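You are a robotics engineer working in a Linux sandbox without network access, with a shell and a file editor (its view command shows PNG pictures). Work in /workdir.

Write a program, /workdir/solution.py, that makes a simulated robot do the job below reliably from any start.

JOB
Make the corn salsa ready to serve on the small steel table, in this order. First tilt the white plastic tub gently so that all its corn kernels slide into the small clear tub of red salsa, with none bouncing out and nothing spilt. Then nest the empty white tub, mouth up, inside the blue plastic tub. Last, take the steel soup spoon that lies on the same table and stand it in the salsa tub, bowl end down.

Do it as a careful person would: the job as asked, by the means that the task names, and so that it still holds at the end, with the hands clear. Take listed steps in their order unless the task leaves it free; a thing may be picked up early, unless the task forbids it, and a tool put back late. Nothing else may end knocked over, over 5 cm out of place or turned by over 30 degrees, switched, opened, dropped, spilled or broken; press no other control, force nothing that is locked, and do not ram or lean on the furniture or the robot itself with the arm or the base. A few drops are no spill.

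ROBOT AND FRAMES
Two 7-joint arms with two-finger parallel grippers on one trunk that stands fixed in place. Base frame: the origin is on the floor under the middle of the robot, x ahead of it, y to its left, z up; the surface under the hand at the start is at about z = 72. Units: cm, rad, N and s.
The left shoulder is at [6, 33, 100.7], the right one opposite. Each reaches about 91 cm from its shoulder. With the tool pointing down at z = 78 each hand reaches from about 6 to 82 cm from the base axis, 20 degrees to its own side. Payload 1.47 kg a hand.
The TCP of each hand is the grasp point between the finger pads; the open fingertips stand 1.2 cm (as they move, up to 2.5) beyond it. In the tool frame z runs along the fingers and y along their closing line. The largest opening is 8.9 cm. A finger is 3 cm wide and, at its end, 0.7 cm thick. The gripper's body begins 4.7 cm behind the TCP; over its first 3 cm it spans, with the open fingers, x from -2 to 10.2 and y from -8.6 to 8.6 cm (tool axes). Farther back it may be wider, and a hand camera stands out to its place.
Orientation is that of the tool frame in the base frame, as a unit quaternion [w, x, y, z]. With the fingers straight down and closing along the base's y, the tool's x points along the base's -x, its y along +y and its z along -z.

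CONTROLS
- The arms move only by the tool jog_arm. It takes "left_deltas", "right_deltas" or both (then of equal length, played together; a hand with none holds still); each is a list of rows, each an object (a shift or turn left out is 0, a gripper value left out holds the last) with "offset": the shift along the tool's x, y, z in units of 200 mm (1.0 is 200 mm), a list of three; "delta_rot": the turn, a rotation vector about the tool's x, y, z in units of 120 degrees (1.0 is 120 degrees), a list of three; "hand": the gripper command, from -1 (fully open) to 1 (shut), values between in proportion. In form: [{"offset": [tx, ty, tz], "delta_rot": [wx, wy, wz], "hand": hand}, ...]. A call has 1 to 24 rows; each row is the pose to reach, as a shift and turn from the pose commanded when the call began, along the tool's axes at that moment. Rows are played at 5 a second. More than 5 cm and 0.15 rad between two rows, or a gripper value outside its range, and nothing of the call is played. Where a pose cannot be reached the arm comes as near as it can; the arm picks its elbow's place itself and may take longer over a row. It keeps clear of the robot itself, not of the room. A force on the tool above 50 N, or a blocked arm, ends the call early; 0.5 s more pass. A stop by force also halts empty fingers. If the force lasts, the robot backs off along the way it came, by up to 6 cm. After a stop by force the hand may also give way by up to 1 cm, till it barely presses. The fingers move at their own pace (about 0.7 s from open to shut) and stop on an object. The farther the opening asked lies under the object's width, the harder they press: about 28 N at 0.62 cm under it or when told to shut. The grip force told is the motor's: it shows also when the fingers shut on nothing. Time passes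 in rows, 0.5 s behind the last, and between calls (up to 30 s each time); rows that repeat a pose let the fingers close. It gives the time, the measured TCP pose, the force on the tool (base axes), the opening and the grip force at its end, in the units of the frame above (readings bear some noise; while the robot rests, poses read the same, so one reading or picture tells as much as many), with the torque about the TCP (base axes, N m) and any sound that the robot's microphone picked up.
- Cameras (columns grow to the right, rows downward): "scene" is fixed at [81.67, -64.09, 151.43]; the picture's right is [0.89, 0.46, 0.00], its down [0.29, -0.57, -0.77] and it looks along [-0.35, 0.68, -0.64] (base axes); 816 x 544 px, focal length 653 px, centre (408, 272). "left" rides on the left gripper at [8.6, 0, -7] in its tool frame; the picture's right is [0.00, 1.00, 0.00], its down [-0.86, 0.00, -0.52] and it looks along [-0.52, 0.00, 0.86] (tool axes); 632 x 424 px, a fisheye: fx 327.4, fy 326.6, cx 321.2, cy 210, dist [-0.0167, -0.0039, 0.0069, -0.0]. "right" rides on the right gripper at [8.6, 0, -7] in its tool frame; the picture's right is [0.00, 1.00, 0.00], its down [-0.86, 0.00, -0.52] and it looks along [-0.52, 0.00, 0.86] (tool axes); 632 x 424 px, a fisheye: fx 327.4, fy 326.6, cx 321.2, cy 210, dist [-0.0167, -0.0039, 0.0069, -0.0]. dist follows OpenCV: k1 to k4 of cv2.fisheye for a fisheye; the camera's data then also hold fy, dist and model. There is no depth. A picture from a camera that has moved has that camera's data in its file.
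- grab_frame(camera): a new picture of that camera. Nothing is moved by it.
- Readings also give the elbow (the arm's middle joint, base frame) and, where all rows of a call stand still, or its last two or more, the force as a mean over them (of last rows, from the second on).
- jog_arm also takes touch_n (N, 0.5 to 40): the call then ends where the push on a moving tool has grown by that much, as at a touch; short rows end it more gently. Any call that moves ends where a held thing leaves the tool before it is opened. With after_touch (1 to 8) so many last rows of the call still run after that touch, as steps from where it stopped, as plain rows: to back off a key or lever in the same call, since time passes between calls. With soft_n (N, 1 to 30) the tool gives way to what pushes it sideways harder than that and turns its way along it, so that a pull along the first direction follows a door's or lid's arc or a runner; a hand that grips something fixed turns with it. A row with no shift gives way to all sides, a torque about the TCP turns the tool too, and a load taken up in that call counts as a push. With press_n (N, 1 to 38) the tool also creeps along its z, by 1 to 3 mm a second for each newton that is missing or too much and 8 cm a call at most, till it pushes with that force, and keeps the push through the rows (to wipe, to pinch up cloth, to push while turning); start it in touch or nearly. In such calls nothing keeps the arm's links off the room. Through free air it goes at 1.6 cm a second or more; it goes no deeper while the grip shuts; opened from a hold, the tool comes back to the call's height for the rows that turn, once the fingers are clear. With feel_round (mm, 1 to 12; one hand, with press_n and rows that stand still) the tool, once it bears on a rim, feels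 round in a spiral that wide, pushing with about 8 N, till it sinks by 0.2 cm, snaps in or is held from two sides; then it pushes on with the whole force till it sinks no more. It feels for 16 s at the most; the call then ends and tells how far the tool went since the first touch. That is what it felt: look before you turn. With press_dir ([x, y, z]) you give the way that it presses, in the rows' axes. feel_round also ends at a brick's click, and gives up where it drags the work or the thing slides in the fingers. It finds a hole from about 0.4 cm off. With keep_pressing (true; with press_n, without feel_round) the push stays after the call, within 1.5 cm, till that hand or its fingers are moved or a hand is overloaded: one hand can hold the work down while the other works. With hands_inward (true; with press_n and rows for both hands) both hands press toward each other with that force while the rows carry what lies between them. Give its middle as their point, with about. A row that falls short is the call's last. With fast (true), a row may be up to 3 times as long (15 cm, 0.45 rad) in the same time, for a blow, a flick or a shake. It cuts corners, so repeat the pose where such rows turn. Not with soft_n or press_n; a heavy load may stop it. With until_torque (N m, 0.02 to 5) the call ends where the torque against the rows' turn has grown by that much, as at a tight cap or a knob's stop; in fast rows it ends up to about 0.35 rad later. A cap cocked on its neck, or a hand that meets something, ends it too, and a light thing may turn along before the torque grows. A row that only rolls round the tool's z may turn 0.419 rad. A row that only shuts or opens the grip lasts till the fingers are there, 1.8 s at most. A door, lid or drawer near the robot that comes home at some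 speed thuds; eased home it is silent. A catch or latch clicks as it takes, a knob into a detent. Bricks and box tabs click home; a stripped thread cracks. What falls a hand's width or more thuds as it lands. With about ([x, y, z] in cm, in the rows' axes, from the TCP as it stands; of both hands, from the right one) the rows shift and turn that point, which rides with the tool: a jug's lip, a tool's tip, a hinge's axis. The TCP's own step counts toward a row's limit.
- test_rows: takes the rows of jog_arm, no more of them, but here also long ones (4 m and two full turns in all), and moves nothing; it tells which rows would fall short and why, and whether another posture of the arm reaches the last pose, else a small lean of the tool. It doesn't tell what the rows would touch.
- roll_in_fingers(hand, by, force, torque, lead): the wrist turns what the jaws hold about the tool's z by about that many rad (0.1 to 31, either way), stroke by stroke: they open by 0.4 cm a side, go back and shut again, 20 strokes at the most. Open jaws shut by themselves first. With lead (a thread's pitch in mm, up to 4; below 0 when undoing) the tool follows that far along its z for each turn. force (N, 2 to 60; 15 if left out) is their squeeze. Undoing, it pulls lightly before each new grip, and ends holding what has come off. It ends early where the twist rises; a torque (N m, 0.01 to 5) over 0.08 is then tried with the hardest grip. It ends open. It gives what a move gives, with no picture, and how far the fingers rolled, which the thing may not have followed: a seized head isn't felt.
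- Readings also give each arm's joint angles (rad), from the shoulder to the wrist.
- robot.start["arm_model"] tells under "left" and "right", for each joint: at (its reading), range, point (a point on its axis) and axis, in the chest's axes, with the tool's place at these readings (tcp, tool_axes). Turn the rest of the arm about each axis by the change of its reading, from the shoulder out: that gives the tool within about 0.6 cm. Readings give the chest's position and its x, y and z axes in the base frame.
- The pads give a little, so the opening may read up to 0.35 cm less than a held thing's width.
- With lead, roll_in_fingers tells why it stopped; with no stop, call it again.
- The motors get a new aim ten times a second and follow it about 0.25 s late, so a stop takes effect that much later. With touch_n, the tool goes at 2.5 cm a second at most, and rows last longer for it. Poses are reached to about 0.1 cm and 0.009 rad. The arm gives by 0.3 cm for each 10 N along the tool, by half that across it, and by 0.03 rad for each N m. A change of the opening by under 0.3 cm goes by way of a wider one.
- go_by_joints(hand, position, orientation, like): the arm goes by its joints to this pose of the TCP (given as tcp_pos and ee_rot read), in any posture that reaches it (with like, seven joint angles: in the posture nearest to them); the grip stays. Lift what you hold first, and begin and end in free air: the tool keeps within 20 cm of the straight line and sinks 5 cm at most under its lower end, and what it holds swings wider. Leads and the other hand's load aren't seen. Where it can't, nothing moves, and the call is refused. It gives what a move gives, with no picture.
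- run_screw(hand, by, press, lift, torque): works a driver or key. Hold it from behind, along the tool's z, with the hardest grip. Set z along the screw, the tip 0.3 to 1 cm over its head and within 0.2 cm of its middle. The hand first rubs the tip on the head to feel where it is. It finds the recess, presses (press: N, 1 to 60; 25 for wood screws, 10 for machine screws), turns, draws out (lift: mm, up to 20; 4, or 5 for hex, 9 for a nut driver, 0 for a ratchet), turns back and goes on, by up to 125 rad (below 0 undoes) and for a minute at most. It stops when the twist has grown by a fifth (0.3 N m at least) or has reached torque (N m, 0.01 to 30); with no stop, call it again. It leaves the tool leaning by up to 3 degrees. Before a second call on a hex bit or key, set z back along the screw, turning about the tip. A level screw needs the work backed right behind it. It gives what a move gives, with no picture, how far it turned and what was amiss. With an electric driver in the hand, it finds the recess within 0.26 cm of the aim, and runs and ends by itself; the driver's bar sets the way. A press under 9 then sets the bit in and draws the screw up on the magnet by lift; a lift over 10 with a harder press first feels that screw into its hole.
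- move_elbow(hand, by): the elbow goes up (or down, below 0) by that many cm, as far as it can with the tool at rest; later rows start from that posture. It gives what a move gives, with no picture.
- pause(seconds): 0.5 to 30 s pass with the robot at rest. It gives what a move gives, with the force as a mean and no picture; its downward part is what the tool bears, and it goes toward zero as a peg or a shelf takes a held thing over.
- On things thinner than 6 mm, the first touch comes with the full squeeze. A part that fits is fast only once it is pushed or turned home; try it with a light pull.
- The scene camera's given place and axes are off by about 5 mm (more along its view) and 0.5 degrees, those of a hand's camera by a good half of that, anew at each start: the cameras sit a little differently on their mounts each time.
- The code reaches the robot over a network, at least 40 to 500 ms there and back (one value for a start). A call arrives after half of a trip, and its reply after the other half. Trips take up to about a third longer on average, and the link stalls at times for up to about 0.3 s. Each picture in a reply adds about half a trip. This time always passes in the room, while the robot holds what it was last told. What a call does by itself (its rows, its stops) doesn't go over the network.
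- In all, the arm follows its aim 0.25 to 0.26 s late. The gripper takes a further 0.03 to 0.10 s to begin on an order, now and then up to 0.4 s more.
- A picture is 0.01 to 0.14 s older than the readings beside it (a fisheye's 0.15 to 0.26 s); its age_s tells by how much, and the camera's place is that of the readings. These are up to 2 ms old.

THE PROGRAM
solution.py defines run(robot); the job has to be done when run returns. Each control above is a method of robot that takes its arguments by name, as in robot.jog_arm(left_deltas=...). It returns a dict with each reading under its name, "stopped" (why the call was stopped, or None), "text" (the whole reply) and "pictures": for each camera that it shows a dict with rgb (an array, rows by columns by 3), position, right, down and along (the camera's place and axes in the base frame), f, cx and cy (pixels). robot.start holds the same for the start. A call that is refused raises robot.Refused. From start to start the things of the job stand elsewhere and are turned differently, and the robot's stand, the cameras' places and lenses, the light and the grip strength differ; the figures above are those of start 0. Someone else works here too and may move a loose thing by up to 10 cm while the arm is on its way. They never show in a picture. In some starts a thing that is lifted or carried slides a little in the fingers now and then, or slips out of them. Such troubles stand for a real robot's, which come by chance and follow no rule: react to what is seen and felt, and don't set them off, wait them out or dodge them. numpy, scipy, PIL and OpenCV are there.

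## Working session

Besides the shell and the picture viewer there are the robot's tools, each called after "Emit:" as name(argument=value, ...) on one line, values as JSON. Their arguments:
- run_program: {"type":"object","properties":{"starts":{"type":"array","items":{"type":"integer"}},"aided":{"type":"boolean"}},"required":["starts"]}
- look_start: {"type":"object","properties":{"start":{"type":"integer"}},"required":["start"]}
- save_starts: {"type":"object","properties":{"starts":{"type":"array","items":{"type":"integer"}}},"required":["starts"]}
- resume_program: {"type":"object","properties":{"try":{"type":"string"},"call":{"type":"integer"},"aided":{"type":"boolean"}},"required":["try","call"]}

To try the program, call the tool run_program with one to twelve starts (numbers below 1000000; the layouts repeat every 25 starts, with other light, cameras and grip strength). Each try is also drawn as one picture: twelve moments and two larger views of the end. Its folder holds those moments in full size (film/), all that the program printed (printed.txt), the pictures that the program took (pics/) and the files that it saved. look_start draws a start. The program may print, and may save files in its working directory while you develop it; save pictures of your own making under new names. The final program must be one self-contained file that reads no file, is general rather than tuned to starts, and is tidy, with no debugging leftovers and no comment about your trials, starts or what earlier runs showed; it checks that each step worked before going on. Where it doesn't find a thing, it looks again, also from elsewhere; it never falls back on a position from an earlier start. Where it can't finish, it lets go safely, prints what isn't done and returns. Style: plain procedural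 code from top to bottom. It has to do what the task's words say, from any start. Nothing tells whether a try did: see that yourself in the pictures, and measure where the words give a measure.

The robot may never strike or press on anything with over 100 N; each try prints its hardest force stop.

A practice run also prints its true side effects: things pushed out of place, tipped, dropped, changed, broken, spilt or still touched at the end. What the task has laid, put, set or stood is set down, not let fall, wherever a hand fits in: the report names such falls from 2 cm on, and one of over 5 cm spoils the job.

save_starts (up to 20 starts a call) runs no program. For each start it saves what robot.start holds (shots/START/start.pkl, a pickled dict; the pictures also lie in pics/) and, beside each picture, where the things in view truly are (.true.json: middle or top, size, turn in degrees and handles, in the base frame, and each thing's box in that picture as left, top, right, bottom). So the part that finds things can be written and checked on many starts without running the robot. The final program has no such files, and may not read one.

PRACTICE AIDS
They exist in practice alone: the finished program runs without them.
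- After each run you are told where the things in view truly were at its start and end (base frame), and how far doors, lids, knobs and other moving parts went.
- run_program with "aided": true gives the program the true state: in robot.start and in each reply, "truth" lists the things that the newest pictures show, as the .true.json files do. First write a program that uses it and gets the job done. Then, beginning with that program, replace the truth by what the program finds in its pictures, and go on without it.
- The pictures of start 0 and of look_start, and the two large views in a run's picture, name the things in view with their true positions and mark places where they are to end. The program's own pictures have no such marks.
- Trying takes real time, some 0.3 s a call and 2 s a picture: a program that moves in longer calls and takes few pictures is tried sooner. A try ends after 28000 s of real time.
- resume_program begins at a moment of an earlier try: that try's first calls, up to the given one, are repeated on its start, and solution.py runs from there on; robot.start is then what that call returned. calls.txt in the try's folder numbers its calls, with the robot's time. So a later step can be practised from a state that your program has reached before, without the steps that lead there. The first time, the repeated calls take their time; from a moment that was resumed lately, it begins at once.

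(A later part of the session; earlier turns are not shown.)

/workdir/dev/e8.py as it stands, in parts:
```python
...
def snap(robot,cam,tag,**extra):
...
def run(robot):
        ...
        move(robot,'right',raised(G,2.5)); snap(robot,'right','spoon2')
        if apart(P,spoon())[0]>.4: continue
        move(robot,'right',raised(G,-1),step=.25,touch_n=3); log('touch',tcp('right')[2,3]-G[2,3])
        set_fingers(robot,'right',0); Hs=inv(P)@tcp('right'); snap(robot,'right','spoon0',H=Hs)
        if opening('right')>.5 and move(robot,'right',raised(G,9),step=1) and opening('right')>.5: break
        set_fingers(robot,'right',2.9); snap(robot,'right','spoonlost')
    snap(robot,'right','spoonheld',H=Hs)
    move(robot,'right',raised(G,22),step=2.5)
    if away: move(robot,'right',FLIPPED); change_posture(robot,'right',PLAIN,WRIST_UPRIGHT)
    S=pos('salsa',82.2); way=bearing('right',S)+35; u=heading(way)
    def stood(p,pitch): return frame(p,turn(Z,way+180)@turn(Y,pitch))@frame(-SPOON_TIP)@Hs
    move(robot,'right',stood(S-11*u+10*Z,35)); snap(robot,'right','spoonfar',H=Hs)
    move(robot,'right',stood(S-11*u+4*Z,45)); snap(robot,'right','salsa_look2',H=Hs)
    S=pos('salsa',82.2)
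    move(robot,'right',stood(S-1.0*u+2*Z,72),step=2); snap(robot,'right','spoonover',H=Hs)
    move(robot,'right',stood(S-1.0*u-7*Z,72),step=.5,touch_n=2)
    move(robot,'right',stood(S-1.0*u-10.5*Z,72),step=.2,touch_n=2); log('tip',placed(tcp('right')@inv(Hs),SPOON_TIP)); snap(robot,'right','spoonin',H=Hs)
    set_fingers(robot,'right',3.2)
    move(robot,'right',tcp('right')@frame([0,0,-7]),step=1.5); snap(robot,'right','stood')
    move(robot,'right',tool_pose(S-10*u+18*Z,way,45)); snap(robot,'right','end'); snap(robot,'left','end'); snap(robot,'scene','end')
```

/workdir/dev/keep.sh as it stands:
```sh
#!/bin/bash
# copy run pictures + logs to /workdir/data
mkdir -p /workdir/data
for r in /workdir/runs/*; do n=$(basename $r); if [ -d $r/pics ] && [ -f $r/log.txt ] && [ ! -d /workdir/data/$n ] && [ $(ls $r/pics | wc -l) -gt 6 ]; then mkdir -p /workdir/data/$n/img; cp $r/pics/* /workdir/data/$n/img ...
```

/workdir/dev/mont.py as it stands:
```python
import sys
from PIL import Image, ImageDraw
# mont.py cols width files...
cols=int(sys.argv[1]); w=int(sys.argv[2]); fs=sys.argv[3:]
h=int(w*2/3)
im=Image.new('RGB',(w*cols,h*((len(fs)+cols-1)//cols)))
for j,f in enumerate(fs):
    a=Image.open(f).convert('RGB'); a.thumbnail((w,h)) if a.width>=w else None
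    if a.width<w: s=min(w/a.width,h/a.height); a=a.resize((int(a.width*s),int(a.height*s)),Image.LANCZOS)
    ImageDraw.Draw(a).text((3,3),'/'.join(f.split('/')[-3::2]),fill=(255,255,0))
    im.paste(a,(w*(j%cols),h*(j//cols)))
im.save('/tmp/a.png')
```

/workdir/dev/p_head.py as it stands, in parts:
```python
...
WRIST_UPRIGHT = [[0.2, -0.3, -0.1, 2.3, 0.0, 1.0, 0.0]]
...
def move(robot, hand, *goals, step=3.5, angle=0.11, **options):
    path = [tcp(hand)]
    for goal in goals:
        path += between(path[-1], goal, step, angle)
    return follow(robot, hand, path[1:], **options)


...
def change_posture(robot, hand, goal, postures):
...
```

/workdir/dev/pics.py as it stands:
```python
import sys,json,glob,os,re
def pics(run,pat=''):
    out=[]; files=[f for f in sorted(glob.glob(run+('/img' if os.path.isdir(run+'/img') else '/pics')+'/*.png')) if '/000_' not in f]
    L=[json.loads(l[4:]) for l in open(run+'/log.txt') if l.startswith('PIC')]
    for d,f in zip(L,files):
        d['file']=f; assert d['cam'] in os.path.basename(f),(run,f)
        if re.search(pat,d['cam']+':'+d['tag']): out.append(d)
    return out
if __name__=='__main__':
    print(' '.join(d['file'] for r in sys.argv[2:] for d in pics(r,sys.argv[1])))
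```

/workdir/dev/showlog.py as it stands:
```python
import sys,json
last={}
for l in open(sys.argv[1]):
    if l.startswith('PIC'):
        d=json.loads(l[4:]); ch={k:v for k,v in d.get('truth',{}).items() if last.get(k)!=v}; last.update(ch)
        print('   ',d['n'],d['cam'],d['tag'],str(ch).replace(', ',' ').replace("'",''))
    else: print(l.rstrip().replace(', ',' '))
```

Emit:
run_program(starts=[30,26,28,32], aided=true)

```text
start 30: the program ran to its end; ended at 192 s after 89 calls; force stops 0; side effects: none; picture: runs/015_start30/film.png
truly, at the start (base frame, cm): plastic tub middle [75.1, 18.1, 76.5], turned 20.0 degrees; salsa tub middle [52.9, -23.1, 77.1], turned -80.0 degrees; plastic tub middle [75.1, -1.3, 76.5], turned 42.0 degrees; soup spoon middle [31.9, -34.6, 72.9], turned -14.0 degrees; sealed chilli powder jar middle [26.0, 3.0, 81.5], turned 90.0 degrees; sealed napkin pack middle [42.0, 5.5, 77.0], turned 102.0 degrees; tostada middle [34.5, -12.1, 76.5], turned 30.0 degrees; foil ball middle [51.0, 20.0, 74.3], turned 120.0 degrees
truly, at the end (base frame, cm): plastic tub middle [75.2, -1.8, 79.6], turned 19.0 degrees; salsa tub middle [52.9, -23.1, 77.1], turned -80.0 degrees; plastic tub middle [75.1, -1.9, 76.5], turned 44.0 degrees; soup spoon middle [55.7, -20.6, 80.5], turned -136.0 degrees; tostada middle [34.5, -12.1, 76.5], turned 30.0 degrees; foil ball middle [51.0, 20.0, 74.3], turned 120.0 degrees; tostada middle [34.8, -12.0, 75.8], turned -20.0 degrees; tostada middle [34.3, -11.6, 75.1], turned -70.0 degrees; tostada middle [34.8, -12.0, 74.4], turned -120.0 degrees; tostada middle [34.2, -12.1, 73.7], turned -170.0 degrees; tostada middle [34.9, -11.8, 73.0], turned 140.0 degrees;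 tortilla middle [66.3, -25.7, 72.2]; tostada middle [34.1, -11.9, 72.3], turned 90.0 degrees; sealed napkin pack middle [42.0, 5.5, 77.0], turned 102.0 degrees; sealed chilli powder jar middle [26.0, 3.0, 81.5], turned 90.0 degrees
truly, parts that move: bucket handle turns from 93 (shut) to -93 (open) degrees: 93 at the start, 93 to 93 on the way, 93 at the end

start 26: the program ran to its end; ended at 159 s after 87 calls; force stops 0; side effects: none; picture: runs/015_start26/film.png
truly, at the start (base frame, cm): plastic tub middle [75.7, 25.8, 76.5], turned -175.0 degrees; salsa tub middle [57.7, -0.8, 77.1], turned -164.0 degrees; plastic tub middle [75.8, 5.5, 76.5], turned -151.0 degrees; soup spoon middle [48.7, -27.6, 72.9], turned -51.0 degrees; tostada middle [34.4, -7.1, 76.5], turned 30.0 degrees; tostada middle [34.8, -7.1, 75.8], turned -20.0 degrees; tostada middle [34.3, -6.6, 75.1], turned -70.0 degrees; tostada middle [34.8, -7.0, 74.4], turned -120.0 degrees; tostada middle [34.2, -7.1, 73.7], turned -170.0 degrees; sealed chilli powder jar middle [26.0, 8.0, 81.5], turned 90.0 degrees; tostada middle [34.9, -6.8, 73.0], turned 140.0 degrees; tostada middle [34.1, -6.9, 72.3], turned 90.0 degrees; sealed napkin pack middle [42.0, 10.5, 77.0], turned 102.0 degrees
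truly, at the end (base frame, cm): plastic tub middle [75.7, 5.7, 79.7], turned 174.0 degrees; salsa tub middle [57.7, -0.8, 77.1], turned -164.0 degrees; plastic tub middle [75.7, 5.7, 76.5], turned -146.0 degrees; soup spoon middle [58.9, 2.0, 80.0], turned -114.0 degrees; tostada middle [34.4, -7.1, 76.5], turned 30.0 degrees; tostada middle [34.8, -7.1, 75.8], turned -20.0 degrees; foil ball middle [51.0, 24.9, 74.3], turned 120.0 degrees; tostada middle [34.3, -6.6, 75.1], turned -70.0 degrees; tostada middle [34.8, -7.0, 74.4], turned -120.0 degrees; tortilla middle [66.3, -20.7, 72.2]; tostada middle [34.2, -7.1, 73.7], turned -170.0 degrees; sealed napkin pack middle [42.0, 10.5, 77.0], turned 102.0 degrees; tostada middle [34.9, -6.8, 73.0], turned 140.0 degrees; tostada middle [34.1, -6.9, 72.3], turned 90.0 degrees; sealed chilli powder jar middle [26.0, 8.0, 81.5], turned 90.0 degrees; green bucket middle [92.0, -24.0, 83.5], turned 140.0 degrees
truly, parts that move: bucket handle turns from 93 (shut) to -93 (open) degrees: 93 at the start, 93 to 93 on the way, 93 at the end

start 28: the program ran to its end; ended at 189 s after 83 calls; force stops 0; side effects: none; picture: runs/015_start28/film.png
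truly, at the start (base frame, cm): plastic tub middle [82.6, 29.8, 76.5], turned 130.0 degrees; salsa tub middle [69.6, -2.0, 77.1], turned 3.0 degrees; plastic tub middle [77.0, 12.0, 76.5], turned 90.0 degrees; soup spoon middle [43.7, -22.0, 72.9], turned 146.0 degrees; tostada middle [39.4, -2.1, 76.5], turned 30.0 degrees; tostada middle [39.8, -2.0, 75.8], turned -20.0 degrees; tostada middle [39.3, -1.6, 75.1], turned -70.0 degrees; tostada middle [39.8, -2.0, 74.4], turned -120.0 degrees
truly, at the end (base frame, cm): plastic tub middle [76.6, 11.7, 79.6], turned 116.0 degrees; salsa tub middle [69.6, -2.0, 77.1], turned 3.0 degrees; plastic tub middle [76.5, 11.7, 76.5], turned 90.0 degrees; soup spoon middle [70.8, 0.3, 79.7], turned -117.0 degrees; tortilla middle [71.3, -15.7, 72.2]; foil ball middle [56.0, 30.0, 74.3], turned 120.0 degrees; sealed napkin pack middle [47.0, 15.5, 77.0], turned 102.0 degrees; tostada middle [39.4, -2.1, 76.5], turned 30.0 degrees; tostada middle [39.8, -2.0, 75.8], turned -20.0 degrees; tostada middle [39.3, -1.6, 75.1], turned -70.0 degrees; tostada middle [39.8, -2.0, 74.4], turned -120.0 degrees; green bucket middle [97.0, -19.0, 83.5], turned 140.0 degrees; tostada middle [39.2, -2.1, 73.7], turned -170.0 degrees; tostada middle [39.9, -1.8, 73.0], turned 140.0 degrees; sealed chilli powder jar middle [31.0, 13.0, 81.5], turned 90.0 degrees; tostada middle [39.1, -1.9, 72.3], turned 90.0 degrees
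truly, parts that move: bucket handle turns from 93 (shut) to -93 (open) degrees: 93 at the start, 93 to 93 on the way, 93 at the end

start 32: the program ran to its end; ended at 154 s after 83 calls; force stops 0; side effects: none; picture: runs/015_start32/film.png
truly, at the start (base frame, cm): plastic tub middle [91.4, 24.2, 76.5], turned 31.0 degrees; salsa tub middle [61.2, -3.1, 77.1], turned 0.0 degrees; plastic tub middle [81.2, 5.7, 76.5], turned 14.0 degrees; soup spoon middle [33.3, -30.4, 72.9], turned -149.0 degrees; tostada middle [39.5, -12.1, 76.5], turned 30.0 degrees; sealed chilli powder jar middle [31.0, 3.0, 81.5], turned 90.0 degrees; tostada middle [39.8, -12.0, 75.8], turned -20.0 degrees; tostada middle [39.3, -11.6, 75.1], turned -70.0 degrees; tostada middle [39.8, -12.0, 74.4], turned -120.0 degrees; tostada middle [39.2, -12.1, 73.7], turned -170.0 degrees; tostada middle [39.9, -11.8, 73.0], turned 140.0 degrees; tostada middle [39.1, -11.9, 72.3], turned 90.0 degrees; sealed napkin pack middle [47.0, 5.5, 77.0], turned 102.0 degrees
truly, at the end (base frame, cm): plastic tub middle [81.9, 4.4, 79.6], turned 16.0 degrees; salsa tub middle [61.2, -3.1, 77.1], turned 0.0 degrees; plastic tub middle [81.8, 4.3, 76.5], turned 16.0 degrees; soup spoon middle [63.0, 0.0, 80.4], turned -119.0 degrees; tostada middle [39.5, -12.1, 76.5], turned 30.0 degrees; tostada middle [39.8, -12.0, 75.8], turned -20.0 degrees; tostada middle [39.3, -11.6, 75.1], turned -70.0 degrees; sealed napkin pack middle [47.0, 5.5, 77.0], turned 102.0 degrees; tostada middle [39.8, -12.0, 74.4], turned -120.0 degrees; tostada middle [39.2, -12.1, 73.7], turned -170.0 degrees; tostada middle [39.9, -11.8, 73.0], turned 140.0 degrees; foil ball middle [56.0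, 20.0, 74.3], turned 120.0 degrees; tostada middle [39.1, -11.9, 72.3], turned 90.0 degrees; tortilla middle [71.3, -25.7, 72.2]; sealed chilli powder jar middle [31.0, 3.0, 81.5], turned 90.0 degrees
truly, parts that move: bucket handle turns from 93 (shut) to -93 (open) degrees: 93 at the start, 93 to 93 on the way, 93 at the end
```

```bash
cd /workdir; dev/keep.sh; ls data; for r in data/*; do echo == $r; grep -E "REFUSED|side|nest|touch|tip|go_" $r/log.txt | grep -v PIC | cut -c1-130; done; python3 dev/showlog.py data/015_start26/log.txt | grep -v "{}$" | cut -c1-140 | sed -e 's/F \[[^]]*\]//' | tail -32
```

```text
015_start26
015_start28
015_start30
015_start32
== data/015_start26
side 25
nest rise 3.888825167585793
56 go_ right 114.9 [47.96, -29.97, 107.94] w 2.86 q [0.8, -0.4, -0.5, 2.2, 2.5, -0.7, 0.7] elb [3, -40, 129] F [0.4, -0.2, -0.4] 
touch 0.030000000000001137
REFUSED go_by_joints it found no way there; nothing moved
tip [57.23111503 -1.61061822 72.30446715]
== data/015_start28
side 25
nest rise 3.8136477072492454
touch 0.01999999999999602
tip [69.09345898 -2.88678725 72.6245706 ]
== data/015_start30
side 25
nest rise 7.3770804484203865
57 go_ right 137.4 [47.98, -30.02, 108.01] w 2.88 q [0.8, -0.4, -0.5, 2.2, 2.5, -0.7, 0.6] elb [3, -40, 130] F [-0.3, 0.3, 0.1] 
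touch 0.01999999999999602
REFUSED go_by_joints it found no way there; nothing moved
tip [ 52.23746634 -23.75288234  72.64823599]
== data/015_start32
side 25
nest rise 5.121849954915476
touch 0.009999999999990905
tip [60.83659604 -3.89360655 72.63670474]
    50 left nested {white: [[75.7 5.7 79.7] 0 174.0] blue: [[75.7 5.7 76.5] 0 -146.0]}
51 jog left 106.3 [54.95 32.26 104.06] w 2.4 q [-0.1 -0.1 -0.2 2.2 1.1 1.1 -1.9] elb [8 34 130] 
52 jog right 109.3 [45.89 -26.05 103.82] w 2.86 q [0.1 -0.5 0.1 2.5 -0.0 0.8 0.2] elb [-5 -33 129] 
55 jog right 111.3 [48.12 -30.0 108.21] w 2.86 q [0.1 -0.7 -0.0 2.7 -0.0 0.4 0.0] elb [-9 -35 126] 
56 go_ right 114.9 [47.96 -29.97 107.94] w 2.86 q [0.8 -0.4 -0.5 2.2 2.5 -0.7 0.7] elb [3 -40 129] 
57 jog right 118.1 [46.29 -24.71 96.89] w 2.86 q [0.6 0.3 -0.4 1.7 3.1 -1.1 1.2] elb [17 -27 128] 
58 jog right 119.7 [46.49 -24.77 88.55] w 2.86 q [0.5 0.4 -0.3 1.8 3.0 -0.9 1.2] elb [20 -27 126] 
60 jog right 121.2 [46.25 -24.58 82.65] w 2.86 q [0.4 0.4 -0.0 1.9 2.9 -0.8 1.4] elb [22 -27 125] 
62 jog right 122.6 [46.4 -24.77 77.22] w 2.86 q [0.3 0.5 0.1 2.0 2.8 -0.6 1.5] elb [24 -28 123] 
64 jog right 125.9 [46.5 -24.77 74.73] w 2.86 q [0.3 0.6 0.1 1.9 2.8 -0.6 1.6] elb [25 -27 122]  stopped in row 13 (right han
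touch 0.030000000000001137
65 jog right 127.5 [46.46 -24.85 74.76] w 1.02 q [0.3 0.6 0.1 2.0 2.7 -0.6 1.6] elb [25 -27 123] 
67 jog right 130.3 [46.5 -24.64 83.64] w 1.02 q [0.2 0.4 0.2 1.9 2.8 -0.8 1.5] elb [22 -29 125] 
    68 right spoonheld {spoon: [[48.7 -27.3 81.8] 0 -51.0]}
69 jog right 132.6 [46.54 -24.64 96.74] w 1.02 q [0.1 0.3 0.2 1.7 2.9 -1.1 1.3] elb [19 -30 128] 
70 jog right 135.8 [47.79 -30.18 107.99] w 1.02 q [0.4 -0.4 -0.2 2.1 2.9 -0.6 0.3] elb [1 -36 130] 
REFUSED go_by_joints it found no way there; nothing moved
72 jog right 141.0 [56.77 -2.41 100.65] w 1.02 q [0.2 0.8 0.4 0.8 3.1 -1.2 2.5] elb [29 -25 118] 
    73 right spoonfar {spoon: [[56.1 -4.1 97.1] 35 -113.0]}
74 jog right 142.5 [56.31 -3.87 96.11] w 1.02 q [-0.2 0.7 0.8 1.4 3.1 -0.8 2.4] elb [27 -32 122] 
    75 right salsa_look2 {spoon: [[55.9 -5.0 92.3] 45 -114.0]}
76 jog right 144.6 [58.35 0.41 96.51] w 1.02 q [-0.6 1.0 1.4 1.6 2.8 -0.3 2.4] elb [29 -43 116] 
    77 right spoonover {spoon: [[58.7 1.0 92.6] 72 -113.0]}
78 jog right 149.1 [58.1 0.24 87.38] w 1.02 q [-0.6 1.1 1.3 1.7 2.8 -0.2 2.3] elb [32 -44 112] 
79 jog right 153.1 [58.15 0.49 84.6] w 1.02 q [-0.6 1.2 1.2 1.7 2.7 -0.2 2.3] elb [32 -44 110]  stopped in row 17 (right han
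tip [57.23111503 -1.61061822 72.30446715]
    80 right spoonin {spoon: [[58.4 1.0 80.7] 71 -114.0]}
81 jog right 154.8 [58.15 0.49 84.6] w 3.2 q [-0.6 1.2 1.2 1.7 2.7 -0.2 2.3] elb [32 -44 110] 
82 jog right 156.7 [55.61 -5.19 87.85] w 3.2 q [-0.8 1.1 1.3 1.9 2.7 -0.2 2.3] elb [29 -49 113] 
    83 right stood {spoon: [[58.9 2.1 80.0] 60 -114.0]}
84 jog right 158.6 [53.77 -10.11 100.27] w 3.2 q [-0.8 0.8 1.5 1.7 2.8 -0.7 2.6] elb [24 -45 121] 
    85 right end {spoon: [[58.9 2.0 80.0] 60 -114.0]}
```

```bash
cd /workdir && python3 - <<'EOF'
s=open('dev/e8.py').read()
s=s.replace("    if away: move(robot,'right',FLIPPED); change_posture(robot,'right',PLAIN,WRIST_UPRIGHT)\n","")
s=s.replace("move(robot,'right',stood(S-11*u+10*Z,35)); snap(robot,'right','spoonfar',H=Hs)","move(robot,'right',stood(S-15*u+8*Z,48)); snap(robot,'right','spoonfar',H=Hs)")
s=s.replace("stood(S-11*u+4*Z,45)","stood(S-11*u+3*Z,52)")
open('dev/e8.py','w').write(s)
EOF
cat dev/p_head.py dev/e8.py > solution.py; for s in 30 32; do python3 dev/showlog.py data/015_start$s/log.txt | grep -E "white:" | cut -c1-100 | sed -e 's/.*left //' | tr '\n' '|'; echo; done; python3 dev/mont.py 4 470 $(python3 dev/pics.py 'right:|left:surv|left:end' data/015_start30) $(python3 dev/pics.py 'scene:surv' data/015_start30)
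```

```text
survey {salsa: [[52.9 -23.1 77.1] 0 -80.0] spoon: [[31.9 -34.6 72.9] 0 -14.0] white: [[75|held0 {white: [[75.2 18.2 76.6] 1 20.0]}|held {white: [[75.3 18.1 89.4] 2 20.0]}|salsa_look {white: [[66.1 -18.3 89.5] 1 -9.0]}|pour66 {white: [[47.9 -29.8 89.5] 66 58.0]}|pour76 {white: [[48.5 -29.2 88.9] 76 61.0]}|pour86 {white: [[48.9 -28.4 89.2] 86 82.0]}|pour96 {white: [[49.7 -27.6 89.9] 96 -148.0]}|pour106 {white: [[50.5 -26.5 90.5] 106 -137.0]}|pour116 {white: [[51.2 -25.6 90.9] 116 -133.0]}|pour126 {white: [[52.1 -24.5 91.1] 126 -132.0]}|blue_look {white: [[81.2 9.8 89.5] 6 15.0]}|blue_over {white: [[75.6 -1.6 87.8] 6 6.0]}|nested {white: [[75.2 -1.8 79.6] 1 19.0] blue: [[75.1 -1.9 76.5] 0 44.0]}|
survey {salsa: [[61.2 -3.1 77.1] 0 0.0] spoon: [[33.3 -30.4 72.9] 0 -149.0] white: [[91.4|held0 {white: [[91.4 24.1 76.6] 1 30.0]}|held {white: [[91.4 24.2 89.2] 2 30.0]}|salsa_look {white: [[72.3 5.1 89.6] 2 14.0]}|pour66 {white: [[58.3 -10.9 89.5] 66 88.0]}|pour76 {white: [[58.9 -10.3 89.3] 76 99.0]}|pour86 {white: [[59.1 -9.2 89.3] 86 134.0]}|pour96 {white: [[59.7 -8.3 90.2] 95 -168.0]}|pour106 {white: [[60.2 -7.2 90.5] 105 -139.0]}|pour116 {white: [[60.6 -6.0 90.9] 115 -129.0]}|pour126 {white: [[61.2 -4.7 91.0] 125 -125.0]}|blue_look {white: [[86.1 17.1 89.6] 11 28.0]}|blue_over {white: [[81.7 4.9 87.8] 14 18.0]}|nested {white: [[81.9 4.4 79.6] 1 16.0] blue: [[81.8 4.3 76.5] 0 16.0]}|
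```

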